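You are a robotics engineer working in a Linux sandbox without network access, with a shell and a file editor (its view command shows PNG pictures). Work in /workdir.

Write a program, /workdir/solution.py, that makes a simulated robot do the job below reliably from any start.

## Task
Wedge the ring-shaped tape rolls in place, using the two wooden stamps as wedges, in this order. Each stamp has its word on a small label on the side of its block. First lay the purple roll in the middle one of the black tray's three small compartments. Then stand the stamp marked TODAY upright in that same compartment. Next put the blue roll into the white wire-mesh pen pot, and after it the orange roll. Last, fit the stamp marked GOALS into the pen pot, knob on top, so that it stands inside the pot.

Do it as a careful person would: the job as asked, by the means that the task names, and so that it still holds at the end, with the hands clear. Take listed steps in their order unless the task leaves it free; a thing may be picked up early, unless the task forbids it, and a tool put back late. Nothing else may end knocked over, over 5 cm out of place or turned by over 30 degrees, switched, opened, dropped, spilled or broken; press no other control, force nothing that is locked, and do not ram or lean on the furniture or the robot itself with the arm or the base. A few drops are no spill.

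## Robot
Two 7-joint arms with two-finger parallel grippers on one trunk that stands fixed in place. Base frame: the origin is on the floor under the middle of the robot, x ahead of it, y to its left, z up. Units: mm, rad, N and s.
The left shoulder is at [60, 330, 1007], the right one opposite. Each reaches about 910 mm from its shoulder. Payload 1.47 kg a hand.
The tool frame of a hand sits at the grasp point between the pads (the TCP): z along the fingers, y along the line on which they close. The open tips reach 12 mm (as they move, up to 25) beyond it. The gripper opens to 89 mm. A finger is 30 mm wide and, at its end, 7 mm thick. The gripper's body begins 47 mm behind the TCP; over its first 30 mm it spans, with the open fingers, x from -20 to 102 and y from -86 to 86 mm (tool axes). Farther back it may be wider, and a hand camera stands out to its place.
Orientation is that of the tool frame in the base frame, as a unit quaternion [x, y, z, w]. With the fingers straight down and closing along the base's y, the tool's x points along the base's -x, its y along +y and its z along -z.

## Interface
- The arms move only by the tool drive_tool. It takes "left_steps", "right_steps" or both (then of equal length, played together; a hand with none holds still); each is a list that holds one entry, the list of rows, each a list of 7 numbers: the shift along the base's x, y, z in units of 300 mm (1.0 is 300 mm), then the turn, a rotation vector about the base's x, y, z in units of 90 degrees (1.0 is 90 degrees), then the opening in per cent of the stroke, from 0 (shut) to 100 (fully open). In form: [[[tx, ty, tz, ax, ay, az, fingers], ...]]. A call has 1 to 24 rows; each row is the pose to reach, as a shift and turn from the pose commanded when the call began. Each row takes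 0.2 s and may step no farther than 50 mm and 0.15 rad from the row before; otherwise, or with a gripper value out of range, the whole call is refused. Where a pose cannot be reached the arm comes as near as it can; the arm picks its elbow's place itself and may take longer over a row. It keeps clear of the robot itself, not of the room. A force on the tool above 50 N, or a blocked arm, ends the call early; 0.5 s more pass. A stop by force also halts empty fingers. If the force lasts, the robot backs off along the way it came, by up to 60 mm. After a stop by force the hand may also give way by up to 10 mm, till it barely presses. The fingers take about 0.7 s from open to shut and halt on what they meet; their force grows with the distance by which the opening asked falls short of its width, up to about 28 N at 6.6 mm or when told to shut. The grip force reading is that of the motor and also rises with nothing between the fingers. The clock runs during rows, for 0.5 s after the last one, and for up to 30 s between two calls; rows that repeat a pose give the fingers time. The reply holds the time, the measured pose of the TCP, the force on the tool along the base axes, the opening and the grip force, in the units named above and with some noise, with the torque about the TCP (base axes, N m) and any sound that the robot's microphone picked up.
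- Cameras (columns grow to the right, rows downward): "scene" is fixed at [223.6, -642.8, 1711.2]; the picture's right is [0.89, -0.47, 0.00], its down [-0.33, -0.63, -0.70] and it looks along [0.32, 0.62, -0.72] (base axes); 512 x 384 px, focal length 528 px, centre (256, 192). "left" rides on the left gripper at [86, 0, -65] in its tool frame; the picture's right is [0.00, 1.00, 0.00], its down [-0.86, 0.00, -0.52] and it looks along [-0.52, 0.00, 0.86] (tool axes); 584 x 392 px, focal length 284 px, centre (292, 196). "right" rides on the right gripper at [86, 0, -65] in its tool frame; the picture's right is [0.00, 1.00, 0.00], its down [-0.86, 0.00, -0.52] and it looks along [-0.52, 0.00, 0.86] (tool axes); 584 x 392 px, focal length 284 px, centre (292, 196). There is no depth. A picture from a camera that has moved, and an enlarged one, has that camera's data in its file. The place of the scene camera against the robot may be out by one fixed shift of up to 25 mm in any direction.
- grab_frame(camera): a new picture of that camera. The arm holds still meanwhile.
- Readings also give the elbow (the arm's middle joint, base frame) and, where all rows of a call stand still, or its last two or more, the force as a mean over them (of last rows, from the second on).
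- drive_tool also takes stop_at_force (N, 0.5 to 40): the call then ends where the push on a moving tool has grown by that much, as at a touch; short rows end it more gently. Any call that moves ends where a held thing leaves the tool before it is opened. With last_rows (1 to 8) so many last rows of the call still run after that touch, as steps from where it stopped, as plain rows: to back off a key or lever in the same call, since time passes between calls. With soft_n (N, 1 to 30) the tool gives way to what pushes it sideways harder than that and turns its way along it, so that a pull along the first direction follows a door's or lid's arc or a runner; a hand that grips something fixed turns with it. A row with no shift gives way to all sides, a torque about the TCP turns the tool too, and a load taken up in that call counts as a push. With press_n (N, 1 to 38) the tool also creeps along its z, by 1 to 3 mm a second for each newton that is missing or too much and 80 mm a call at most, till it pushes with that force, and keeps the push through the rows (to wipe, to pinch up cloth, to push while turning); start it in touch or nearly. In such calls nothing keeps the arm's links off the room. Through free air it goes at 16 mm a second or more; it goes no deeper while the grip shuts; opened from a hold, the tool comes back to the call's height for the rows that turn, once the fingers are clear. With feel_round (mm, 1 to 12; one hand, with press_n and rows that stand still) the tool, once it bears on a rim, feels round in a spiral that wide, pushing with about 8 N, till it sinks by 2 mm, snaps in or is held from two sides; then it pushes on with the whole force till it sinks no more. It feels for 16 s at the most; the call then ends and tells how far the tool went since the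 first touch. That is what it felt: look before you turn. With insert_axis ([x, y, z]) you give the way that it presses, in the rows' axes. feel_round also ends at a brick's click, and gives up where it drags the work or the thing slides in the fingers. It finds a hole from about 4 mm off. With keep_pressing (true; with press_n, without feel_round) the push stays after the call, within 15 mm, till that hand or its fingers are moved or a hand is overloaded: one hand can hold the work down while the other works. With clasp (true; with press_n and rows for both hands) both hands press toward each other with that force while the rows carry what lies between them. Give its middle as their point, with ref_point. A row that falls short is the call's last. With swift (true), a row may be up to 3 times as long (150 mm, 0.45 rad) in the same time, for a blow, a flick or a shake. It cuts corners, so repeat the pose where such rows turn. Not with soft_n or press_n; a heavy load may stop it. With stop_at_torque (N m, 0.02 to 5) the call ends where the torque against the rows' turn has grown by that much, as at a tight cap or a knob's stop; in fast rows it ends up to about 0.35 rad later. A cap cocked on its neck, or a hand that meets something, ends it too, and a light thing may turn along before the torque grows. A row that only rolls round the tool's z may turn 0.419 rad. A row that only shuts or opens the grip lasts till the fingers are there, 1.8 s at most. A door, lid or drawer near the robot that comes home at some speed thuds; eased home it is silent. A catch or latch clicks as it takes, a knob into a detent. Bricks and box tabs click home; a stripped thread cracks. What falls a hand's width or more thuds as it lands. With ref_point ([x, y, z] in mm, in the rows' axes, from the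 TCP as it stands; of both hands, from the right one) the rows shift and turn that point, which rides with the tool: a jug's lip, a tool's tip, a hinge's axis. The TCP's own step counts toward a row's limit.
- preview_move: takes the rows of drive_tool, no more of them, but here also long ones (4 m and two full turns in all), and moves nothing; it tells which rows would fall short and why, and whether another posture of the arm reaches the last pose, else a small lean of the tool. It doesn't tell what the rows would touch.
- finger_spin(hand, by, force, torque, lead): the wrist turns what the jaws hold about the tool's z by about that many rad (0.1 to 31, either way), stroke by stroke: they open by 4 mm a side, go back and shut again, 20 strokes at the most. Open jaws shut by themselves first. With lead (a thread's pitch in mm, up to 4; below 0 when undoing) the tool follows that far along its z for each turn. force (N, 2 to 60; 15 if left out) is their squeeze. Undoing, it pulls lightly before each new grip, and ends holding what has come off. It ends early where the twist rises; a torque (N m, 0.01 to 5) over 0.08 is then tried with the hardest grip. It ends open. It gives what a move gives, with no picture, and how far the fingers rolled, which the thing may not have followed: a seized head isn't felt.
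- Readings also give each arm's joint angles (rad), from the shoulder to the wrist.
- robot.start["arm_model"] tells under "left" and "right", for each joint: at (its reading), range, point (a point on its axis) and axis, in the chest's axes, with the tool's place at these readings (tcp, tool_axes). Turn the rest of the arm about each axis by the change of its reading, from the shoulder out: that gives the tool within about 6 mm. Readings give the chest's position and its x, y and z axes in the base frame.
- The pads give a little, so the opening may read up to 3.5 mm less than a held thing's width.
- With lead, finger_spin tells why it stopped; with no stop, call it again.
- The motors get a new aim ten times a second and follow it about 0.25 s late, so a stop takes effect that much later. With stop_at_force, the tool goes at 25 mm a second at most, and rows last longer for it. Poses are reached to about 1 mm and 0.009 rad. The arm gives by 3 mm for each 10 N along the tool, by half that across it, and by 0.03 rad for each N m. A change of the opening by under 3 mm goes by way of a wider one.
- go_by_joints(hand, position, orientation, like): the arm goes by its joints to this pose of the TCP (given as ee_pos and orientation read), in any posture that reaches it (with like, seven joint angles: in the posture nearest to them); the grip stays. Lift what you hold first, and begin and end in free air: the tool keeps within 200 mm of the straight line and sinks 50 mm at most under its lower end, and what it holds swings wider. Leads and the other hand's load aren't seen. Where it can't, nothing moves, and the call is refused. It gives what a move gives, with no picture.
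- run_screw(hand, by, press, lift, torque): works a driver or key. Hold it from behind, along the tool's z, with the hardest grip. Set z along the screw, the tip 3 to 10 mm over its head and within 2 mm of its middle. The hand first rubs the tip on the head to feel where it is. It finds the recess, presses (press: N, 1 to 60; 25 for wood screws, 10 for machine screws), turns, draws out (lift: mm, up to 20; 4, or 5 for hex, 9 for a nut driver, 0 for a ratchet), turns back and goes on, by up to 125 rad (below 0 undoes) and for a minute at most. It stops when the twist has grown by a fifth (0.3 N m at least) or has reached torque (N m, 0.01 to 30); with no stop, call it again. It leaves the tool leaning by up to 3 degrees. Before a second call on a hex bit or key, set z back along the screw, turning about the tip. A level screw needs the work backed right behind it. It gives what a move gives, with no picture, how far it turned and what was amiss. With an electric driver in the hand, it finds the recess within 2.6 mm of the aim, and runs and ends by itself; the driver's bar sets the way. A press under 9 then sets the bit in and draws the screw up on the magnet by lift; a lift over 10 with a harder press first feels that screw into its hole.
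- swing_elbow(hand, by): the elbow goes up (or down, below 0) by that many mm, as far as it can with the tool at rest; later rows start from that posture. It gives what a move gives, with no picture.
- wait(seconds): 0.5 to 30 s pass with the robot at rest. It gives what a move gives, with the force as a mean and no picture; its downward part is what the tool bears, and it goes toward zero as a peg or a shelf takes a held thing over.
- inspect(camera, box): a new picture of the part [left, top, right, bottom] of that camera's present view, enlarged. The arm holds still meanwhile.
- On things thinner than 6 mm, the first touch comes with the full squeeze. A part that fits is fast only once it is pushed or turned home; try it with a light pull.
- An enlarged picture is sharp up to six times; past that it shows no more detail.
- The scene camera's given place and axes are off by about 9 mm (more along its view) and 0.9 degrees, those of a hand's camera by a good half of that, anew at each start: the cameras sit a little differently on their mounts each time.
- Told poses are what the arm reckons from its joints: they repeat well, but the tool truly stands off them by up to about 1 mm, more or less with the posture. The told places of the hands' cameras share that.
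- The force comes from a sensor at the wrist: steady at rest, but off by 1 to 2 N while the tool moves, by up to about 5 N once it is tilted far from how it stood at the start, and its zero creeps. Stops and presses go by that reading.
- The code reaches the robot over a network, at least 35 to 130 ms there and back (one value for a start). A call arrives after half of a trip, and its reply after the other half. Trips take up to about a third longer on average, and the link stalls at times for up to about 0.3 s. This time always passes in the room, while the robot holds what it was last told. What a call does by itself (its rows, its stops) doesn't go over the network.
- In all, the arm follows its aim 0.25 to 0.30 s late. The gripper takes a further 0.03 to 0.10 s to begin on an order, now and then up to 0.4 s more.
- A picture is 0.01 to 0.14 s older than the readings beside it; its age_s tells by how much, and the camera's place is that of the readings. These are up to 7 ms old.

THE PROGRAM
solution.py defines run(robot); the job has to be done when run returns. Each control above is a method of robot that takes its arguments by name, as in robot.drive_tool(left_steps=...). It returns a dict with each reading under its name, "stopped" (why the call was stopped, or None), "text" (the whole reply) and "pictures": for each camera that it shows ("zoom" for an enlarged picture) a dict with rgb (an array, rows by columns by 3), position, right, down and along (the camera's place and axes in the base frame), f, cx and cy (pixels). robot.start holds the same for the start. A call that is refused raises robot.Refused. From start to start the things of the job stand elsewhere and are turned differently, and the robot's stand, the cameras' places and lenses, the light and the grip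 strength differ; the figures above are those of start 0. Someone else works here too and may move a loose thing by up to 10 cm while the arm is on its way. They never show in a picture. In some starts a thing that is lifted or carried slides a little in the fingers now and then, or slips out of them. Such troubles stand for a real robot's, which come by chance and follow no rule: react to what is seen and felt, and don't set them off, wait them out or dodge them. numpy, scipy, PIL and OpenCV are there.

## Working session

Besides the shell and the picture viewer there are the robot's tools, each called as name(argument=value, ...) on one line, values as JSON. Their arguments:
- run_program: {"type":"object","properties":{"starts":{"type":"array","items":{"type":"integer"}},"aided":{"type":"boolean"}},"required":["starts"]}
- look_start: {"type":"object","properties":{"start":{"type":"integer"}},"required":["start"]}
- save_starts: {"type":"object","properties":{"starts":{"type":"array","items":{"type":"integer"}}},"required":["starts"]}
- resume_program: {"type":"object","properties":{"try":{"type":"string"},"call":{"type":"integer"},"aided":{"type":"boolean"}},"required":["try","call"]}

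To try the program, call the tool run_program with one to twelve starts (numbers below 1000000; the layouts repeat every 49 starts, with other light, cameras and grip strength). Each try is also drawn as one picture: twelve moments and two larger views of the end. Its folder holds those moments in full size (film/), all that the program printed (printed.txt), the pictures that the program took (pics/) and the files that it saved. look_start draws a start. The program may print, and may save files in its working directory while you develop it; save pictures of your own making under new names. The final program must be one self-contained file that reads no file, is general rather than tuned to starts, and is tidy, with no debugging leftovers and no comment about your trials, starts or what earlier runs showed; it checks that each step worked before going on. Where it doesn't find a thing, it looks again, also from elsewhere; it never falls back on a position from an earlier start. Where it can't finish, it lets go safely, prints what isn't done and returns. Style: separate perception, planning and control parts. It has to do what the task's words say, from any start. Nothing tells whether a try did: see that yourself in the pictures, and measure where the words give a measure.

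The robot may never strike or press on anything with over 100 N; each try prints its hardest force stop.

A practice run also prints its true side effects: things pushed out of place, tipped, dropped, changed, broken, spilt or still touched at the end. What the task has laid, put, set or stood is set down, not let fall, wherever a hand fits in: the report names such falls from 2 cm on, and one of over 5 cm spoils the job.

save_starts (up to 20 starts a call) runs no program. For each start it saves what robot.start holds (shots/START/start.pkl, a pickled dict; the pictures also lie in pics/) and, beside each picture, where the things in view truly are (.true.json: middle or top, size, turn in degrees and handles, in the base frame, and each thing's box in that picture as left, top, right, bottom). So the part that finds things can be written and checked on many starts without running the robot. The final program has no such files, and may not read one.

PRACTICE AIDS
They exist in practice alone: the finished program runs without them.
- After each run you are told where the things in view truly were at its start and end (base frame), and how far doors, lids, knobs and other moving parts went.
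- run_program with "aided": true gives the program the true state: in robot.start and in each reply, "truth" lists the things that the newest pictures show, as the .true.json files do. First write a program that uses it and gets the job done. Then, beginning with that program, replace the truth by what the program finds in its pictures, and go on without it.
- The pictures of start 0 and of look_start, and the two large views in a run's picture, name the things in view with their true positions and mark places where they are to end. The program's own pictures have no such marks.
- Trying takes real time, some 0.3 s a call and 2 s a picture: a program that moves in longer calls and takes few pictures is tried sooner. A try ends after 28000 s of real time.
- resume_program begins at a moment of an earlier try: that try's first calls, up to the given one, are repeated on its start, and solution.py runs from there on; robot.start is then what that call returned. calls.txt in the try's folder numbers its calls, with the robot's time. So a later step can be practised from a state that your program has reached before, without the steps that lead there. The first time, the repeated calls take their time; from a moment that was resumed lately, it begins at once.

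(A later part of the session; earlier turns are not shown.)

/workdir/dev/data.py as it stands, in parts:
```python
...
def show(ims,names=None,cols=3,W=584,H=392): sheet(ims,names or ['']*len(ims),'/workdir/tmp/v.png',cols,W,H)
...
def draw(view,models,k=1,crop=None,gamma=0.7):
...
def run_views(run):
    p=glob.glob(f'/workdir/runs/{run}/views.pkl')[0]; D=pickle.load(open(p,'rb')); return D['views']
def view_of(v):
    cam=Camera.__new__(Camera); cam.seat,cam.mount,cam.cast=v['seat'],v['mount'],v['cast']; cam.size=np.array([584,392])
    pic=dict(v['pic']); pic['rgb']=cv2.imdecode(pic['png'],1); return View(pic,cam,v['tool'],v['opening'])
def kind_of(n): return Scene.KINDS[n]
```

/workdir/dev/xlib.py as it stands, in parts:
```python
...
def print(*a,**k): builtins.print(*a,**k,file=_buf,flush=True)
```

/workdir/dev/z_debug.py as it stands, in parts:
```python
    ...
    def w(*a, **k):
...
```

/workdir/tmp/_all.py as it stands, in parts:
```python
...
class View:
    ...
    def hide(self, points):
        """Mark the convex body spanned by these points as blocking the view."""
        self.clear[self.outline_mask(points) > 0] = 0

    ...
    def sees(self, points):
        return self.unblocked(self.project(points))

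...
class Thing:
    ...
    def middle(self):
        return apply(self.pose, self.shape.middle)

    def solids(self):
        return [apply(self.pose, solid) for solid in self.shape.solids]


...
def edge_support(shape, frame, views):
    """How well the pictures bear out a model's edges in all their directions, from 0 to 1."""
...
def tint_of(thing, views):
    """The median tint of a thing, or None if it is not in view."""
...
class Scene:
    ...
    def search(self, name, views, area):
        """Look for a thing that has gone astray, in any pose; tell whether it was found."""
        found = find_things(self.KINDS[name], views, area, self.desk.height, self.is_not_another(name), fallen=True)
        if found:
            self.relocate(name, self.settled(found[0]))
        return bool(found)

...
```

run_program(starts=[3,0,1,25,31,9], aided=true)

```text
start 3: the program ran to its end; ended at 267 s after 157 calls; force stops 0; side effects: none; picture: runs/010_start3/film.png
truly, at the start (base frame, mm): washi tape roll middle [557.0, -316.0, 760.0], turned -30.0 degrees; tray top [656.0, -147.0, 754.0], turned 13.0 degrees; rubber stamp middle [681.0, -352.0, 789.0], turned 112.0 degrees; washi tape roll middle [431.0, 150.0, 757.0], turned 77.0 degrees; pen pot middle [592.0, 166.0, 799.0], turned -95.0 degrees; washi tape roll middle [532.0, 268.0, 755.0], turned -72.0 degrees; rubber stamp middle [576.0, -551.0, 789.0], turned -37.0 degrees; pen pot top [592.0, 166.0, 754.0], turned -95.0 degrees; drawer tray middle [639.0, -76.0, 767.0], turned 13.0 degrees
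truly, at the end (base frame, mm): washi tape roll middle [634.0, -151.0, 764.0], turned -31.0 degrees; tray top [656.0, -146.0, 754.0], turned 13.0 degrees; rubber stamp middle [669.0, -143.0, 793.0], turned -76.0 degrees; washi tape roll middle [592.0, 166.0, 761.0], turned 74.0 degrees; pen pot middle [592.0, 166.0, 799.0], turned -95.0 degrees; washi tape roll middle [555.0, 338.0, 755.0], turned -65.0 degrees; rubber stamp middle [576.0, -551.0, 789.0], turned -37.0 degrees; pen pot top [592.0, 166.0, 754.0], turned -95.0 degrees
truly, parts that move: pink sticker book cover turns from 0 (shut) to 180 (open) degrees: -0 at the start, -0 to -0 on the way, -0 at the end; yellow notebook cover turns from 0 (shut) to 180 (open) degrees: 0 at the start, 0 to 0 on the way, 0 at the end; zip pull turns from 0 (shut) to 25 (open) degrees: -5.5 at the start, -5.5 to -5.5 on the way, -5.5 at the end; key ring turns from 0 (shut) to 120 (open) degrees: -3.5 at the start, -3.5 to -3.5 on the way, -3.5 at the end; black sticker album cover turns from 0 (shut) to 180 (open) degrees: -0 at the start, -0 to -0 on the way, -0 at the end; white memo book cover turns from 0 (shut) to 180 (open) degrees: -0 at the start, -0 to -0 on the way, -0 at the end; grey notebook cover turns from 0 (shut) to 180 (open) degrees: -0 at the start, -0 to -0 on the way, -0 at the end
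Stopped: the orange thing was not in its place
Not done: put the orange roll into the pen pot
Not done: fit the GOALS stamp into the pen pot

start 0: the program ran to its end; ended at 314 s after 178 calls; force stops 0; side effects: none; picture: runs/010_start0/film.png
truly, at the start (base frame, mm): washi tape roll middle [784.0, -200.0, 760.0], turned -68.0 degrees; tray top [758.0, -1.0, 754.0], turned 91.0 degrees; rubber stamp middle [564.0, -249.0, 789.0], turned 15.0 degrees; washi tape roll middle [571.0, 329.0, 757.0], turned 115.0 degrees; pen pot middle [880.0, 134.0, 799.0], turned -111.0 degrees; washi tape roll middle [656.0, 401.0, 755.0], turned 49.0 degrees; rubber stamp middle [717.0, -323.0, 789.0], turned -90.0 degrees; pen pot top [880.0, 134.0, 754.0], turned -111.0 degrees
truly, at the end (base frame, mm): washi tape roll middle [756.0, 23.0, 764.0], turned -32.0 degrees; tray top [756.0, -1.0, 754.0], turned 91.0 degrees; rubber stamp middle [757.0, -13.0, 793.0], turned 2.0 degrees; washi tape roll middle [878.0, 133.0, 761.0], turned 84.0 degrees; pen pot middle [880.0, 134.0, 799.0], turned -111.0 degrees; washi tape roll middle [878.0, 132.0, 774.0], turned 64.0 degrees; rubber stamp middle [880.0, 135.0, 818.0], turned -120.0 degrees
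truly, parts that move: pink sticker book cover turns from 0 (shut) to 180 (open) degrees: -0 at the start, -0 to -0 on the way, -0 at the end; white memo book cover turns from 0 (shut) to 180 (open) degrees: -0 at the start, -0 to -0 on the way, -0 at the end; yellow notebook cover turns from 0 (shut) to 180 (open) degrees: 0 at the start, 0 to 0 on the way, 0 at the end; grey notebook cover turns from 0 (shut) to 180 (open) degrees: -0 at the start, -0 to -0 on the way, -0 at the end; zip pull turns from 0 (shut) to 25 (open) degrees: -5.5 at the start, -5.5 to -5.5 on the way, -5.5 at the end; black sticker album cover turns from 0 (shut) to 180 (open) degrees: -0 at the start, -0 to -0 on the way, -0 at the end; black journal cover turns from 0 (shut) to 180 (open) degrees: 1 at the start, 1 to 1 on the way, 1 at the end

start 1: the program ran to its end; ended at 237 s after 131 calls; force stops 0; side effects: none; picture: runs/010_start1/film.png
truly, at the start (base frame, mm): washi tape roll middle [584.0, -241.0, 760.0], turned 51.0 degrees; tray top [677.0, 44.0, 754.0], turned 177.0 degrees; rubber stamp middle [463.0, -116.0, 789.0], turned 160.0 degrees; washi tape roll middle [469.0, 172.0, 757.0], turned -22.0 degrees; pen pot middle [665.0, 185.0, 799.0], turned -169.0 degrees; washi tape roll middle [464.0, 385.0, 755.0], turned 36.0 degrees; rubber stamp middle [536.0, -588.0, 789.0], turned 2.0 degrees; pen pot top [665.0, 185.0, 754.0], turned -169.0 degrees
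truly, at the end (base frame, mm): washi tape roll middle [654.0, 46.0, 764.0], turned 49.0 degrees; tray top [677.0, 44.0, 754.0], turned 177.0 degrees; rubber stamp middle [690.0, 43.0, 793.0], turned 87.0 degrees; washi tape roll middle [663.0, 187.0, 761.0], turned -22.0 degrees; pen pot middle [665.0, 185.0, 799.0], turned -169.0 degrees; washi tape roll middle [664.0, 187.0, 774.0], turned 40.0 degrees; rubber stamp middle [665.0, 185.0, 818.0], turned 75.0 degrees; pen pot top [665.0, 185.0, 754.0], turned -169.0 degrees
truly, parts that move: pink sticker book cover turns from 0 (shut) to 180 (open) degrees: -0 at the start, -0 to -0 on the way, -0 at the end; key ring turns from 0 (shut) to 120 (open) degrees: -3.5 at the start, -3.5 to -3.5 on the way, -3.5 at the end; zip pull turns from 0 (shut) to 25 (open) degrees: -5.5 at the start, -5.5 to -5.5 on the way, -5.5 at the end; white memo book cover turns from 0 (shut) to 180 (open) degrees: -0 at the start, -0 to -0 on the way, -0 at the end; black sticker album cover turns from 0 (shut) to 180 (open) degrees: -0 at the start, -0 to -0 on the way, -0 at the end; yellow notebook cover turns from 0 (shut) to 180 (open) degrees: 0 at the start, 0 to 0 on the way, 0 at the end; grey notebook cover turns from 0 (shut) to 180 (open) degrees: -0 at the start, -0 to -0 on the way, -0 at the end

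start 25: the program ran to its end; ended at 287 s after 148 calls; force stops 0; side effects: none; picture: runs/010_start25/film.png
truly, at the start (base frame, mm): washi tape roll middle [839.0, -96.0, 760.0], turned -158.0 degrees; tray top [621.0, -115.0, 754.0], turned -3.0 degrees; rubber stamp middle [680.0, -374.0, 789.0], turned 140.0 degrees; washi tape roll middle [602.0, 241.0, 757.0], turned 98.0 degrees; pen pot middle [737.0, 229.0, 799.0], turned -6.0 degrees; washi tape roll middle [734.0, 339.0, 755.0], turned 172.0 degrees; rubber stamp middle [701.0, -305.0, 789.0], turned -14.0 degrees; pen pot top [737.0, 229.0, 754.0], turned -6.0 degrees; drawer tray middle [624.0, -42.0, 767.0], turned -3.0 degrees
truly, at the end (base frame, mm): washi tape roll middle [597.0, -114.0, 764.0], turned -114.0 degrees; tray top [621.0, -115.0, 754.0], turned -3.0 degrees; rubber stamp middle [633.0, -116.0, 793.0], turned 87.0 degrees; washi tape roll middle [737.0, 228.0, 761.0], turned 105.0 degrees; pen pot middle [737.0, 229.0, 799.0], turned -6.0 degrees; washi tape roll middle [738.0, 227.0, 774.0], turned 177.0 degrees; rubber stamp middle [737.0, 228.0, 818.0], turned 0.0 degrees
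truly, parts that move: pink sticker book cover turns from 0 (shut) to 180 (open) degrees: -0 at the start, -0 to -0 on the way, -0 at the end; white memo book cover turns from 0 (shut) to 180 (open) degrees: -0 at the start, -0 to -0 on the way, -0 at the end; yellow notebook cover turns from 0 (shut) to 180 (open) degrees: 0 at the start, 0 to 0 on the way, 0 at the end; grey notebook cover turns from 0 (shut) to 180 (open) degrees: -0 at the start, -0 to -0 on the way, -0 at the end; zip pull turns from 0 (shut) to 25 (open) degrees: -5.5 at the start, -5.5 to -5.5 on the way, -5.5 at the end

start 31: the program ran to its end; ended at 245 s after 140 calls; force stops 0; side effects: none; picture: runs/010_start31/film.png
truly, at the start (base frame, mm): washi tape roll middle [576.0, -169.0, 760.0], turned 160.0 degrees; tray top [596.0, -66.0, 754.0], turned 1.0 degrees; rubber stamp middle [535.0, -294.0, 789.0], turned -161.0 degrees; washi tape roll middle [382.0, 211.0, 757.0], turned 38.0 degrees; pen pot middle [762.0, 210.0, 799.0], turned -94.0 degrees; washi tape roll middle [383.0, 563.0, 755.0], turned -166.0 degrees; rubber stamp middle [427.0, -314.0, 789.0], turned -140.0 degrees; pen pot top [762.0, 210.0, 754.0], turned -94.0 degrees; drawer tray middle [594.0, 7.0, 767.0], turned 1.0 degrees
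truly, at the end (base frame, mm): washi tape roll middle [620.0, -63.0, 764.0], turned 164.0 degrees; tray top [597.0, -64.0, 754.0], turned 2.0 degrees; rubber stamp middle [584.0, -65.0, 793.0], turned 92.0 degrees; washi tape roll middle [762.0, 211.0, 761.0], turned 33.0 degrees; pen pot middle [762.0, 210.0, 799.0], turned -94.0 degrees; washi tape roll middle [762.0, 211.0, 774.0], turned -166.0 degrees; rubber stamp middle [763.0, 209.0, 818.0], turned -135.0 degrees; pen pot top [762.0, 210.0, 754.0], turned -94.0 degrees
truly, parts that move: pink sticker book cover turns from 0 (shut) to 180 (open) degrees: -0 at the start, -0 to -0 on the way, -0 at the end; key ring turns from 0 (shut) to 120 (open) degrees: -3.5 at the start, -3.5 to -3.5 on the way, -3.5 at the end; zip pull turns from 0 (shut) to 25 (open) degrees: -5.5 at the start, -5.5 to -5.5 on the way, -5.5 at the end; white memo book cover turns from 0 (shut) to 180 (open) degrees: -0 at the start, -0 to -0 on the way, -0 at the end; yellow notebook cover turns from 0 (shut) to 180 (open) degrees: 0 at the start, 0 to 0 on the way, 0 at the end; grey notebook cover turns from 0 (shut) to 180 (open) degrees: -0 at the start, -0 to -0 on the way, -0 at the end

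start 9: the program ran to its end; ended at 244 s after 138 calls; force stops 0; side effects: none; picture: runs/010_start9/film.png
truly, at the start (base frame, mm): washi tape roll middle [638.0, -316.0, 760.0], turned -79.0 degrees; tray top [567.0, -91.0, 754.0], turned -83.0 degrees; rubber stamp middle [404.0, -144.0, 789.0], turned 3.0 degrees; washi tape roll middle [493.0, 292.0, 757.0], turned -82.0 degrees; pen pot middle [462.0, 162.0, 799.0], turned 7.0 degrees; washi tape roll middle [420.0, 319.0, 755.0], turned -81.0 degrees; rubber stamp middle [424.0, -353.0, 789.0], turned -85.0 degrees; pen pot top [462.0, 162.0, 754.0], turned 7.0 degrees; drawer tray middle [639.0, -82.0, 767.0], turned -83.0 degrees
truly, at the end (base frame, mm): washi tape roll middle [569.0, -113.0, 764.0], turned -71.0 degrees; tray top [567.0, -91.0, 754.0], turned -83.0 degrees; rubber stamp middle [565.0, -78.0, 793.0], turned 8.0 degrees; washi tape roll middle [461.0, 161.0, 761.0], turned -82.0 degrees; pen pot middle [462.0, 162.0, 799.0], turned 7.0 degrees; washi tape roll middle [461.0, 162.0, 774.0], turned -79.0 degrees; rubber stamp middle [461.0, 162.0, 818.0], turned -60.0 degrees; pen pot top [462.0, 162.0, 754.0], turned 7.0 degrees
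truly, parts that move: pink sticker book cover turns from 0 (shut) to 180 (open) degrees: -0 at the start, -0 to -0 on the way, -0 at the end; zip pull turns from 0 (shut) to 25 (open) degrees: -5.5 at the start, -5.5 to -5.5 on the way, -5.5 at the end; key ring turns from 0 (shut) to 120 (open) degrees: -3.5 at the start, -3.5 to -3.5 on the way, -3.5 at the end; grey notebook cover turns from 0 (shut) to 180 (open) degrees: -0 at the start, -0 to -0 on the way, -0 at the end; black sticker album cover turns from 0 (shut) to 180 (open) degrees: -0 at the start, -0 to -0 on the way, -0 at the end; white memo book cover turns from 0 (shut) to 180 (open) degrees: -0 at the start, -0 to -0 on the way, -0 at the end; yellow notebook cover turns from 0 (shut) to 180 (open) degrees: 0 at the start, 0 to 0 on the way, 0 at the end
```

```bash
cd /workdir; cat > tmp/sumlog.py <<'E'
import sys,re,glob
import numpy as np
for d in sorted(sum((glob.glob(f'/workdir/runs/{a}*') for a in sys.argv[1:]),[])):
    print('==',d[14:]); n=0
    for l in open(d+'/log.txt'):
        l=l.rstrip(); s=re.sub(r'\s+',' ',l); show=False
        if '!!' in l or 'recover' in l or 'put_aside' in l or 'REFUSED' in l or 'Error' in l or '-> False' in l or 'read_label' in l: show=True
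        if 'STOP' in l and 'as much as was asked' not in l: show=True
        m=re.search(r'ERR \[(.*?)\]( yaw (\S+))?',l)
        if m and (np.linalg.norm(np.array(m.group(1).split(),float)[:2])>2.2 or m.group(3) and abs(float(m.group(3)))>2): show=True
        m=re.search(r' s(0\.\d\d)',l)
        if m and float(m.group(1))<0.55: show=True
        m=re.search(r' d\[(.*?)\]',l)
        if m and np.abs(np.array(m.group(1).split(),float)).max()>2.0: show=True
        if 'fit_held' in l: s=re.sub(r'\[.*?\] V -> ',' ',s,1)
        if 'read_label' in l: s=re.sub(r' V \[.*?\]','',s,1)
        if show:
            n+=1
            if n<=14: print('  ',s[:170])
    if n>14: print('   ...',n)
E
python3 tmp/sumlog.py 010
```

```text
== 010_start0
    92.0 c48 = read_label -> None [28.4 34.6]
    101.2 c52 = read_label -> GOALS [47. 72.1]
    140.7 c74 !! Trouble the blue thing was moved
    153.8 c82 = track pot (V) -> True [879.3 132.6 749.7 y-0.0 t0.0] s0.45 ERR [-0.7 -1.4 -0.1]
    257.3 c134 = fit_held stamp [878.9 133.7 859.7 y120.0 t3.9] s0.77 d[-3.3 -0.1 -3.3 0.4 4. -0.2] ERR [ 0.3 0.2 -0.4] yaw 0.0
    257.3 c134 = track pot (V) -> False [879.9 133.9 749.7 y0.0 t0.0] s0.72 ERR [-0.1 -0.1 -0.1]
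    257.3 c134 > recover pot
    262.8 c138 > put_aside left
    265.7 c140 = fit_held stamp [680.3 259.0 777.1 y74.3 t3.2] s0.78 d[-1.6 0. -1.7 -0.3 3.1 0.6] ERR [ 0. -0.3 0.1] yaw -0.7
    286.4 c155 = fit_held stamp [680.0 259.7 786.7 y75.6 t0.4] s0.79 d[-2.5 -0. 3.3 -0.1 -0.2 -0.2] ERR [ 0.3 -1.2 -0.3] yaw 0.6
== 010_start1
    90.2 c49 = read_label -> TODAY [71.5 37.2]
== 010_start25
    102.3 c49 = read_label -> None [28.5 33.5]
    105.6 c52 = read_label -> TODAY [70.2 38.1]
    224.4 c113 = fit_held stamp [520.6 139.2 771.5 y-180.0 t2.7] s0.54 d[ 3.6 0.1 5.9 -0.6 -2.7 -0.2] ERR [ 3.5 0.3 21.4] yaw -1.0
    226.3 c114 . drive r 2 [519.4 141.1 852.9 y-15 l0 r0] w 0.0 F [0.2, 0.0, 0.7] STOP stopped in row 1 (right hand): the held thing left the tool; the commanded pose is now
    226.3 c114 > recover GOALS ([521.4 140.2 842.6],[523.5 139.3 832.2])
    233.6 c118 !! Trouble the GOALS thing slipped out
== 010_start3
    92.8 c48 = read_label -> None [29.7 33.4]
    96.8 c51 = read_label -> None [27.8 34.3]
    103.9 c55 = read_label -> GOALS [45.7 71.3]
    181.9 c94 = track orange (V) -> False [532.5 267.9 749.4 y-0.0 t0.0] s0.81 ERR [ 0.5 -0.1 -0.6]
    181.9 c94 > recover orange
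    186.6 c98 !! Trouble the orange thing was not in its place
    190.0 c100 = track orange (V) -> True [549.8 323.1 749.5 y-0.0 t0.0] s0.89 ERR [-1.2 -2.9 -0.5]
    190.0 c100 !! Trouble the orange thing was moved
    192.9 c102 !! Trouble the orange thing was moved
    195.1 c104 = track orange (V) -> False [555.2 338.1 749.5 y-0.0 t0.0] s0.87 ERR [ 0.2 0.1 -0.5]
    195.1 c104 > recover orange
    199.7 c108 !! Trouble the orange thing was not in its place
    202.8 c110 = track orange (V) -> False [555.8 337.9 749.5 y0.1 t0.0] s0.69 ERR [ 0.8 -0.1 -0.5]
    202.8 c110 > recover orange
   ... 37
== 010_start31
    93.2 c49 = read_label -> None [26.2 31.1]
    95.2 c52 = read_label -> None [26.8 34.5]
    102.3 c56 = read_label -> TODAY [72.5 36.9]
    170.2 c94 = track pot (V) -> True [761.5 207.8 749.6 y0.0 t0.0] s0.75 ERR [-0.5 -2.2 -0.2]
== 010_start9
    88.0 c48 = read_label -> None [24.2 30. ]
    95.4 c52 = read_label -> None [28.8 33.7]
    100.6 c55 = read_label -> TODAY [74.8 38. ]/workdir/tmp/sumlog.py:15: DeprecationWarning: 'count' is passed as positional argument
  if 'fit_held' in l: s=re.sub(r'\[.*?\] V -> ',' ',s,1)
/workdir/tmp/sumlog.py:16: DeprecationWarning: 'count' is passed as positional argument
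  if 'read_label' in l: s=re.sub(r' V \[.*?\]','',s,1)
```

```bash
cd /workdir; sed -i 's/,s,1)/,s,count=1)/' tmp/sumlog.py; grep -v "VIEW\|go_by" runs/010_start25/log.txt | cut -c1-230 | awk '/do_step GOALS/{f=1} f' | head -50; grep -v "VIEW\|go_by" runs/010_start0/log.txt | cut -c1-200 | awk '/ c12[0-9] /{f=1} f' | head -32; cat > tmp/u3.py <<'E'
import sys; sys.path.insert(0,'/workdir/dev')
from data import *
ims=[]
for run,name,call in(('010_start3','orange',94),('010_start3','orange',104),('010_start0','pot',134),('010_start0','pot',82),('010_start25','GOALS',113)):
    V=run_views(run); v=[v for v in V if v['call']==call][0]; w=view_of(v)
    th=Thing(kind_of(name),v['things'][name] if v['held']!=name else v['tool']@v['load']); 
    if v['held'] and v['held']!=name:
        for s in Thing(kind_of(v['held']),v['tool']@v['load']).solids(): w.hide(s)
    t=tint_of(th,[w]); print(run,name,t,np.degrees(np.arctan2(t[2],t[1])),np.hypot(*t[1:]),v['cast'])
    ims.append(draw(w,[(th.shape,th.pose)],2,(th.middle,480,400),1.0))
show(ims,None,3,480,400)
E
python3 tmp/u3.py
```

```text
 194.4 c103 > do_step GOALS StampInPot
 194.4 c103   = plan_transfer S (left,right) GOALS StampInPot -> T(6.4 right [700.8 -305.8 823.4 y-29 l-0 r0] OnDesk)  cpu 6.4
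 194.4 c103   > take right GOALS [700.8 -305.8 823.4 y-29 l-0 r0]
 206.3 c104     . drive l 23  [270.2 469.9 1080.2 y30 l0 r-0] w 88.5 F [-0.2, -0.2, 0.3]  
 210.9 c105     . drive r 19  [701.1 -305.8 863.7 y-29 l-0 r0] w 46.5 F [0.3, -0.2, 0.1]  
 210.9 c106     = track GOALS (V) -> True [700.6 -304.0 749.9 y166.0 t0.0] s0.87 ERR [-0.4  1.  -0.1] yaw -0.0 
 213.5 c107     . drive r 9 f [700.5 -303.5 822.9 y-29 l-0 r0] w 46.5 F [0.7, 0.4, 0.2]  
 215.0 c108     . drive r 2  [700.3 -303.8 822.8 y-29 l0 r0] w 30.9 F [0.1, 0.3, 0.3]  
 216.5 c109     . drive r 4  [700.4 -304.0 863.9 y-29 l-0 r-0] w 30.9 F [0.3, 0.3, -0.4]  
 216.5 c110     = fit_held stamp[700.4 -303.7 791.0 y166.0 t0.5] V -> [700.4 -303.7 791.0 y166.0 t0.5] s0.82 d[0. 0. 0. 0. 0. 0.] ERR [-0.4  1.1 -0. ] yaw -0.0 
 216.5 c110   > line_up right OnDesk
 222.1 c111     . drive r 23  [564.9 88.6 949.9 y-17 l0 r0] w 30.3 F [-0.1, -0.2, -0.1]  
 224.4 c112     . drive r 8  [519.6 140.6 850.2 y-15 l0 r0] w 30.3 F [-0.3, -0.2, 0.1]  
 224.4 c113     = fit_held stamp[520.1 140.1 777.3 y179.9 t0.3] V -> [520.6 139.2 771.5 y-180.0 t2.7] s0.54 d[ 3.6  0.1  5.9 -0.6 -2.7 -0.2] ERR [ 3.5  0.3 21.4] yaw -1.0 
 226.3 c114     . drive r 2  [519.4 141.1 852.9 y-15 l0 r0] w 0.0 F [0.2, 0.0, 0.7] STOP stopped in row 1 (right hand): the held thing left the tool; the commanded pose is now the ['stopped in row 1 (right hand): the held thing le
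 226.3 c114     > recover GOALS ([521.4 140.2 842.6],[523.5 139.3 832.2])
 231.6 c115       . drive r 21  [458.0 115.5 945.1 y45 l35 r0] w 60.3 F [-0.7, 0.5, 0.9]  
 233.6 c117       . drive r 4  [504.1 133.6 957.6 y45 l20 r-0] w 60.3 F [0.0, 0.1, 0.5]  
 233.6 c118       = search GOALS (V,V) ([353.3 -30.1],[693.3 309.9]) -> True [518.0 139.6 749.9 y0.5 t0.0] ERR [-1.   0.6 -0.1] yaw -0.5 
 233.6 c118     !! Trouble the GOALS thing slipped out
 233.6 c118   = plan_transfer S (left,right) GOALS StampInPot -> T(2.6 left [515.9 139.0 823.2 y15 l10 r0] StampInPot)  cpu 1.3
 233.6 c118   > take left GOALS [515.9 139.0 823.2 y15 l10 r0]
 241.2 c119     . drive r 23  [476.8 -328.5 1028.0 y2 l9 r0] w 60.3 F [0.4, -0.2, 0.5]  
 245.5 c120     . drive r 18  [270.5 -469.8 1080.3 y-30 l-0 r-0] w 60.3 F [0.1, 0.1, 0.2]  
 251.6 c121     . drive l 23  [495.2 245.2 907.5 y18 l8 r-0] w 46.5 F [0.2, -0.4, 0.6]  
 253.7 c122     . drive l 7  [516.3 139.1 862.9 y16 l10 r0] w 46.5 F [0.2, 0.0, 0.1]  
 253.7 c123     = track GOALS (V) -> True [518.3 139.4 749.9 y0.9 t0.0] s0.79 ERR [-0.7  0.4 -0.1] yaw -0.1 
 257.0 c124     . drive l 8 f [516.4 138.4 824.1 y15 l10 r-0] w 46.5 F [0.0, -0.4, 0.4]  
 258.5 c125     . drive l 2  [516.5 138.4 824.2 y15 l10 r-0] w 30.9 F [0.1, -0.2, 0.5]  
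 260.0 c126     . drive l 4  [515.4 138.3 862.8 y16 l10 r-0] w 30.9 F [0.1, -0.5, -0.1]  
 260.0 c127     = fit_held stamp[516.6 139.1 788.5 y1.3 t0.7] V -> [516.5 139.9 788.3 y1.1 t1.1] s0.76 d[ 0.  -0.1  0.2  0.6  0.   0.3] ERR [-1.   0.3 -0.7] yaw 0.1 
 260.0 c127   > line_up left StampInPot
 263.9 c128     . drive l 15  [735.5 228.4 935.2 y14 l10 r1] w 30.9 F [0.0, -0.3, -0.1]  
 263.9 c129     = fit_held stamp[737.6 228.6 860.7 y-0.3 t0.2] V -> [737.6 228.6 860.7 y-0.3 t0.2] s0.73 d[0. 0. 0. 0. 0. 0.] ERR [-0.4  0.7 -0.3] yaw -0.3 
 263.9 c129     = track pot (V) -> True [736.3 229.1 749.9 y-0.0 t0.0] s0.74 ERR [-0.7  0.1  0.1] 
 263.9 c129   < line_up  -> [736.3 229.1 778.9 y-0.0 t0.0]  
 263.9 c129   > lower left StampInPot [736.3 229.1 778.9 y-0.0 t0.0]
 265.4 c130     . drive l 3 f [733.7 229.2 928.5 y15 l10 r1] w 30.9 F [-0.1, -0.4, 0.1]  
 265.4 c130        SPY [('roll', [738.0, 229.0, 761.0], 105.0), ('pot', [737.0, 229.0, 799.0], -6.0), ('roll', [739.0, 228.0, 774.0], 177.0), ('stamp', [736.0, 229.0, 893.0], 0.0)]
 266.4 c131     . drive l 1 f [734.5 228.6 926.3 y14 l10 r0] w 30.9 F [0.1, -0.3, 0.1]  
 266.4 c131        SPY [('roll', [738.0, 229.0, 761.0], 105.0), ('pot', [737.0, 229.0, 799.0], -6.0), ('roll', [739.0, 228.0, 774.0], 177.0), ('stamp', [737.0, 229.0, 891.0], 0.0)]
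 270.8 c132     . drive l 18 f [733.6 228.8 857.1 y15 l11 r1] w 30.9 F [0.1, -0.3, 0.1]  
 270.8 c132        SPY [('roll', [738.0, 229.0, 761.0], 105.0), ('pot', [737.0, 229.0, 799.0], -6.0), ('roll', [739.0, 228.0, 774.0], 177.0), ('stamp', [737.0, 229.0, 822.0], 0.0)]
 273.1 c133     . drive l 6 f [734.3 228.6 853.3 y14 l11 r1] w 30.9 F [0.3, -0.3, 1.1] STOP stopped in row 6 (left hand): the force on the tool changed by as much as was asked; the c 
 273.1 c133        SPY [('roll', [738.0, 229.0, 761.0], 105.0), ('pot', [737.0, 229.0, 799.0], -6.0), ('roll', [739.0, 227.0, 774.0], 177.0), ('stamp', [737.0, 229.0, 818.0], 0.0)]
 274.5 c134     . drive l 3 f [734.0 228.2 853.3 y15 l10 r1] w 30.9 F [-0.2, 0.1, 3.4]  
 274.5 c134        SPY [('roll', [737.0, 228.0, 761.0], 105.0), ('pot', [737.0, 229.0, 799.0], -6.0), ('roll', [738.0, 227.0, 774.0], 177.0), ('stamp', [737.0, 228.0, 818.0], 0.0)]
 274.5 c134   < lower  -> True  
 274.5 c134   > let_go left
 275.9 c135     . drive l 2  [733.6 229.3 851.1 y15 l10 r1] w 34.8 F [-0.4, -0.4, 0.6]  
 221.4 c120     . drive r 2  [509.5 -110.1 823.5 y-30 l-0 r-0] w 34.8 F [-0.1, 0.0, 0.4]  
 223.9 c121     . drive r 8  [509.4 -110.1 868.2 y-30 l-0 r-0] w 34.8 F [0.1, 0.2, 0.3]  
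 223.9 c121   > inspect GOALS OnDesk
 227.3 c122     . drive r 11  [452.7 -124.6 968.3 y26 l35 r0] w 88.3 F [-1.2, 0.1, 0.4]  
 227.3 c123     = track GOALS (V) [30.  30.   3.   0.1  0.1  0.5] -> True [510.5 -110.4 748.4 y91.8 t0.2] s0.67 ERR [ 0.5 -0.6 -1.6] yaw 1.8 
 227.3 c123   = plan_transfer S (left,right) GOALS StampInPot -> T(6.1 left [505.7 -105.9 828.8 y-43 l44 r0] StampInPot)  cpu 1.2
 227.3 c123   > take left GOALS [505.7 -105.9 828.8 y-43 l44 r0]
 233.9 c124     . drive r 23  [347.0 -422.2 1051.0 y-16 l9 r-0] w 88.3 F [-0.3, -0.1, 0.4]  
 236.3 c125     . drive r 9  [270.4 -470.1 1079.9 y-30 l-0 r-0] w 88.3 F [0.1, 0.1, 0.2]  
 241.8 c126     . drive l 23  [520.0 228.6 955.4 y-13 l26 r-0] w 46.4 F [0.0, -0.6, -0.1]  
 245.9 c127     . drive l 17  [505.7 -105.8 869.0 y-43 l44 r0] w 46.0 F [0.1, -0.7, -0.2]  
 245.9 c128     = track GOALS (V) -> True [510.2 -110.8 749.7 y90.4 t0.0] s0.81 ERR [ 0.2 -0.8 -0.3] yaw 0.4 
 248.5 c129     . drive l 9 f [505.9 -106.0 828.6 y-43 l44 r-0] w 46.0 F [0.6, -0.6, -0.4]  
 250.3 c130     . drive l 2  [505.8 -106.0 828.5 y-43 l44 r-0] w 30.8 F [0.2, -0.8, -0.3]  
 251.8 c131     . drive l 4  [505.8 -106.2 869.0 y-43 l44 r0] w 30.8 F [0.3, -0.6, -0.8]  
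 251.8 c132     = fit_held stamp[509.9 -111.1 790.2 y90.6 t0.6] V -> [509.9 -111.1 790.2 y90.6 t0.6] s0.80 d[0. 0. 0. 0. 0. 0.] ERR [ 0.3  0.2 -0.8] yaw 0.6 
 251.8 c132   > line_up left StampInPot
 257.3 c133     . drive l 23  [873.1 134.8 938.2 y-14 l44 r-0] w 30.8 F [0.1, -1.3, -0.6]  
 257.3 c134     = fit_held stamp[879.2 133.4 859.4 y119.8 t0.1] V -> [878.9 133.7 859.7 y120.0 t3.9] s0.77 d[-3.3 -0.1 -3.3  0.4  4.  -0.2] ERR [ 0.3  0.2 -0.4] yaw 0.0 
 257.3 c134     = track pot (V) -> False [879.9 133.9 749.7 y0.0 t0.0] s0.72 ERR [-0.1 -0.1 -0.1] 
 257.3 c134     > recover pot
 260.5 c135       . drive l 9  [743.7 141.9 929.3 y-13 l35 r-0] w 30.8 F [0.2, -0.6, -1.0]  
 260.5 c136       = fit_held stamp[737.5 143.9 850.8 y120.7 t5.2] V -> [737.5 143.9 850.8 y120.7 t5.2] s0.77 d[0. 0. 0. 0. 0. 0.] ERR [-0.1 -0.1 -0.4] yaw -0.3 
 262.8 c137       . drive l 6  [829.2 242.9 929.4 y-13 l35 r0] w 30.8 F [-0.2, -1.1, -0.5]  
 262.8 c138       = fit_held stamp[823.4 244.0 850.9 y120.8 t4.8] V -> [823.4 244.0 850.9 y120.8 t4.8] s0.71 d[0. 0. 0. 0. 0. 0.] ERR [ 0.6  0.4 -0.3] yaw -0.2 
 262.8 c138       = search pot (V,V) ([709.9 -36.1],[1049.9  303.9]) -> True [880.4 133.7 749.7 y0.0 t0.0] ERR [ 0.4 -0.3 -0.1] 
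 262.8 c138   > put_aside left
 262.8 c138     > line_up left OnDesk
 265.7 c139       . drive l 9  [679.1 260.2 855.5 y-59 l40 r-0] w 30.8 F [0.4, -0.5, -0.8]  
 265.7 c140       = fit_held stamp[679.7 259.8 776.7 y75.0 t0.1] V -> [680.3 259.0 777.1 y74.3 t3.2] s0.78 d[-1.6  0.  -1.7 -0.3  3.1  0.6] ERR [ 0.  -0.3  0.1] yaw -0.7 
 266.7 c141       . drive l 1  [681.9 259.1 854.8 y-58 l37 r0] w 30.8 F [-0.2, -0.3, -0.9]  
 266.7 c142       = fit_held stamp[680.3 261.4 776.5 y75.0 t0.2] V -> [680.3 261.4 776.5 y75.0 t0.2] s0.79 d[0. 0. 0. 0. 0. 0.] ERR [ 0.4  1.4 -0.5] yaw -0.0 
010_start3 orange [5.08 0.21 0.1 ] 26.000265 0.23305637 [0.   0.06 0.1 ]
010_start3 orange [5.02 0.23 0.11] 25.394897 0.25855324 [0.   0.06 0.1 ]
010_start0 pot [ 5.24 -0.01  0.01] 137.45956 0.016371133 [0.   0.1  0.06]
010_start0 pot [ 5.34 -0.02 -0.  ] -175.06256 0.019783158 [0.   0.1  0.06]
010_start25 GOALS [4.88 0.19 0.29] 56.775124 0.35188362 [0.   0.11 0.12]
```

View /workdir/tmp/v.png

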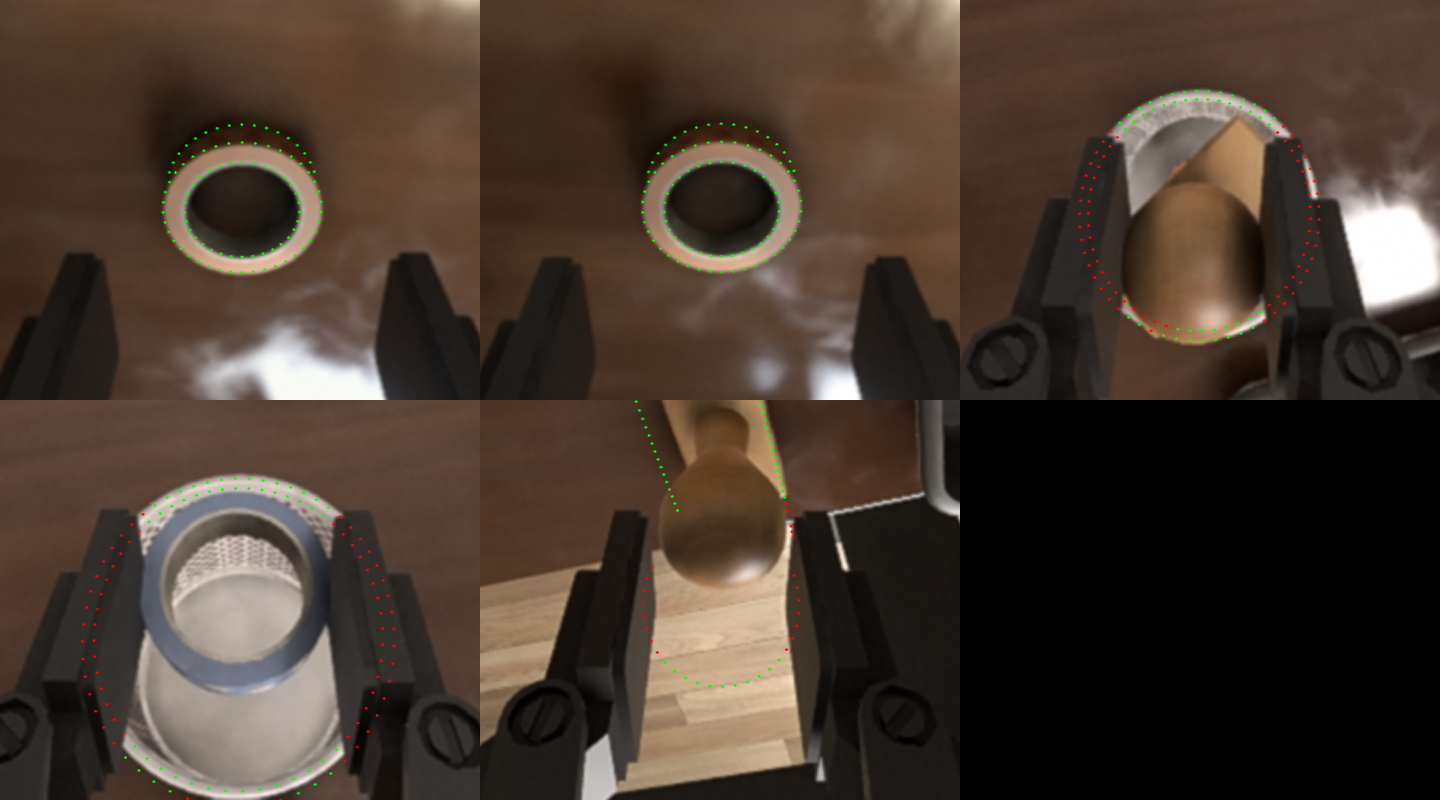

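```bash
cd /workdir; sed -n 118,132p runs/009_start20/calls.txt | cut -c1-200; cat > solution.py <<'E'
def run(robot):
    pass
E
```

```text
118 230.1 s drive_tool
119 235.3 s drive_tool
120 235.4 s grab_frame
121 240.1 s drive_tool
122 241.9 s drive_tool
123 243.3 s drive_tool
124 244.6 s drive_tool
125 245.6 s drive_tool
126 247.8 s drive_tool
127 252.4 s drive_tool
128 252.4 s grab_frame
129 257.9 s drive_tool
130 262.5 s drive_tool
```

resume_program(try="009_start20", call=124, aided=true)

```text
start 20: the program ran to its end; ended at 245 s after 0 calls; force stops 0; side effects: stamp is still touched; picture: runs/011_start20/film.png
truly, at the start (base frame, mm): washi tape roll middle [605.0, -283.0, 760.0], turned 73.0 degrees; tray top [592.0, -29.0, 754.0], turned -93.0 degrees; rubber stamp middle [444.0, -417.0, 789.0], turned 150.0 degrees; washi tape roll middle [469.0, 222.0, 757.0], turned -6.0 degrees; pen pot middle [456.0, 109.0, 799.0], turned 34.0 degrees; washi tape roll middle [544.0, 428.0, 755.0], turned 70.0 degrees; rubber stamp middle [534.0, -589.0, 789.0], turned -89.0 degrees; pen pot top [456.0, 109.0, 754.0], turned 34.0 degrees; drawer tray middle [665.0, -33.0, 767.0], turned -93.0 degrees
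truly, at the end (base frame, mm): washi tape roll middle [593.0, -6.0, 764.0], turned 163.0 degrees; tray top [592.0, -29.0, 754.0], turned -93.0 degrees; rubber stamp middle [590.0, -42.0, 793.0], turned 177.0 degrees; washi tape roll middle [460.0, 107.0, 763.0], turned -5.0 degrees; pen pot middle [463.0, 108.0, 799.0], turned 26.0 degrees; washi tape roll middle [458.0, 106.0, 775.0], turned 65.0 degrees; rubber stamp middle [458.0, 108.0, 820.0], turned -59.0 degrees; pen pot top [463.0, 108.0, 754.0], turned 26.0 degrees; drawer tray middle [665.0, -33.0, 767.0], turned -93.0 degrees; eraser middle [755.0, 300.0, 756.0], turned -102.0 degrees; index card middle [698.0, 410.0, 750.0], its own corners [[661.0, 462.0, 750.0], [661.0, 357.0, 750.0], [735.0, 357.0, 750.0], [735.0, 462.0, 750.0]], 100% lying open; chipboard card middle [850.0, 280.0, 751.0], turned -86.0 degrees
truly, parts that move: pink sticker book cover turns from 0 (shut) to 180 (open) degrees: -0 at the start, -0 to -0 on the way, -0 at the end; zip pull turns from 0 (shut) to 25 (open) degrees: -5.5 at the start, -5.5 to -5.5 on the way, -5.5 at the end; yellow notebook cover turns from 0 (shut) to 180 (open) degrees: 0 at the start, 0 to 0 on the way, 0 at the end
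```

```bash
cd /workdir; cat > solution.py <<'E'
import numpy as np
def run(robot):
    def spy(tag,o):
        T=robot.grab_frame(camera='scene')['truth']
        print(tag,o.get('right_ee_pos'),o.get('right_wrist_force'),[(t['name'][:3],t['centre'],t['yaw']) for t in T if 'centre' in t and abs(t['centre'][0]-456)<30 and abs(t['centre'][1]-109)<30])
    spy('begin',robot.start)
    for k in range(4):
        o=robot.drive_tool(right_steps=[[[0,0,-1.2*(i+1)/300,0,0,0,0] for i in range(5)]],stop_at_force=3.0); spy(k,o)
E
```

```text
(no output)
```

resume_program(try="009_start20", call=121, aided=true)

```text
start 20: the program ran to its end; ended at 246 s after 9 calls; force stops 0; side effects: stamp is still touched; picture: runs/012_start20/film.png
truly, at the start (base frame, mm): washi tape roll middle [605.0, -283.0, 760.0], turned 73.0 degrees; tray top [592.0, -29.0, 754.0], turned -93.0 degrees; rubber stamp middle [444.0, -417.0, 789.0], turned 150.0 degrees; washi tape roll middle [469.0, 222.0, 757.0], turned -6.0 degrees; pen pot middle [456.0, 109.0, 799.0], turned 34.0 degrees; washi tape roll middle [544.0, 428.0, 755.0], turned 70.0 degrees; rubber stamp middle [534.0, -589.0, 789.0], turned -89.0 degrees; pen pot top [456.0, 109.0, 754.0], turned 34.0 degrees; drawer tray middle [665.0, -33.0, 767.0], turned -93.0 degrees
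truly, at the end (base frame, mm): washi tape roll middle [593.0, -6.0, 764.0], turned 163.0 degrees; tray top [592.0, -29.0, 754.0], turned -93.0 degrees; rubber stamp middle [590.0, -42.0, 793.0], turned 177.0 degrees; washi tape roll middle [461.0, 108.0, 763.0], turned -5.0 degrees; pen pot middle [463.0, 108.0, 799.0], turned 26.0 degrees; washi tape roll middle [460.0, 107.0, 776.0], turned 65.0 degrees; rubber stamp middle [458.0, 108.0, 820.0], turned -59.0 degrees; pen pot top [463.0, 108.0, 754.0], turned 26.0 degrees; drawer tray middle [665.0, -33.0, 767.0], turned -93.0 degrees; eraser middle [755.0, 300.0, 756.0], turned -102.0 degrees; index card middle [698.0, 410.0, 750.0], its own corners [[661.0, 462.0, 750.0], [661.0, 357.0, 750.0], [735.0, 357.0, 750.0], [735.0, 462.0, 750.0]], 100% lying open; chipboard card middle [850.0, 280.0, 751.0], turned -86.0 degrees
truly, parts that move: pink sticker book cover turns from 0 (shut) to 180 (open) degrees: -0 at the start, -0 to -0 on the way, -0 at the end; zip pull turns from 0 (shut) to 25 (open) degrees: -5.5 at the start, -5.5 to -5.5 on the way, -5.5 at the end; yellow notebook cover turns from 0 (shut) to 180 (open) degrees: 0 at the start, 0 to 0 on the way, 0 at the end
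begin [454.8, 109.1, 857.3] [0.1, 0.1, -0.7] [('was', [463.0, 108.0, 761.0], -6.0), ('pen', [463.0, 108.0, 799.0], 26.0), ('was', [463.0, 107.0, 774.0], 65.0), ('rub', [459.0, 108.0, 823.0], -59.0)]
0 [454.5, 109.4, 854.7] [0.2, 0.3, 0.4] [('was', [462.0, 107.0, 763.0], -6.0), ('pen', [463.0, 108.0, 799.0], 26.0), ('was', [461.0, 107.0, 776.0], 65.0), ('rub', [459.0, 108.0, 821.0], -59.0)]
1 [454.9, 109.7, 854.3] [0.1, 0.1, 0.3] [('was', [462.0, 108.0, 763.0], -6.0), ('pen', [463.0, 108.0, 799.0], 26.0), ('was', [461.0, 107.0, 776.0], 65.0), ('rub', [459.0, 109.0, 820.0], -59.0)]
2 [455.3, 109.4, 854.4] [0.0, -0.2, 0.5] [('was', [462.0, 107.0, 762.0], -6.0), ('pen', [463.0, 108.0, 799.0], 26.0), ('was', [461.0, 107.0, 776.0], 65.0), ('rub', [459.0, 108.0, 820.0], -59.0)]
3 [454.7, 109.4, 854.2] [0.3, 0.0, 0.3] [('was', [461.0, 108.0, 763.0], -5.0), ('pen', [463.0, 108.0, 799.0], 26.0), ('was', [460.0, 107.0, 776.0], 65.0), ('rub', [458.0, 108.0, 820.0], -59.0)]
```

```bash
cd /workdir; cat > tmp/u4.py <<'E'
import sys; sys.path.insert(0,'/workdir/dev')
from data import *
from collections import defaultdict
R=defaultdict(list)
for d in sorted(sum((glob.glob(f'/workdir/runs/{a}*') for a in sys.argv[1:]),[])):
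    V=run_views(d[14:])
    for i,v in enumerate(V[12:]):
        w=view_of(v)
        if w.focal>500: continue
        if v['held']:
            for s in Thing(kind_of(v['held']),v['tool']@v['load']).solids(): w.hide(s)
        for n,p in v['things'].items():
            th=Thing(kind_of(n),p)
            if n==v['held'] or not w.sees(th.middle[None])[0] and n not in('pot',): continue
            t=tint_of(th,[w])
            if t is None or edge_support(th.shape,p,[w])<0.55: continue
            R[th.kind].append((np.degrees(np.arctan2(t[2],t[1])),np.hypot(*t[1:]),t[0]))
for k,a in R.items():
    a=np.array(a); print(k,len(a)); print('  hue',np.percentile(a[:,0],[0,2,10,50,90,98,100]),'sat',np.percentile(a[:,1],[0,2,10,50,90,98,100]))
E
python3 tmp/u4.py 009 010
```

```text
purple 20
  hue [-83.65 -83.64 -74.8  -68.94 -62.14 -59.99 -59.7 ] sat [0.24 0.24 0.25 0.28 0.31 0.32 0.33]
tray 59
  hue [-157.76 -138.24 -111.56   20.92   89.96  144.02  179.44] sat [0.   0.   0.01 0.02 0.04 0.06 0.07]
pot 126
  hue [-179.93 -177.45 -169.17 -144.28  124.8   177.6   179.83] sat [0.01 0.01 0.02 0.03 0.07 0.09 0.11]
blue 29
  hue [-135.15 -132.75 -129.44 -127.98 -126.56   44.96   46.61] sat [0.14 0.16 0.19 0.25 0.3  0.46 0.54]
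stamp 59
  hue [52.87 53.24 54.29 57.05 60.72 71.3  74.54] sat [0.32 0.34 0.43 0.48 0.52 0.55 0.55]
orange 95
  hue [25.03 25.36 30.85 40.46 46.99 48.65 53.03] sat [0.23 0.25 0.31 0.44 0.58 0.63 0.65]
```

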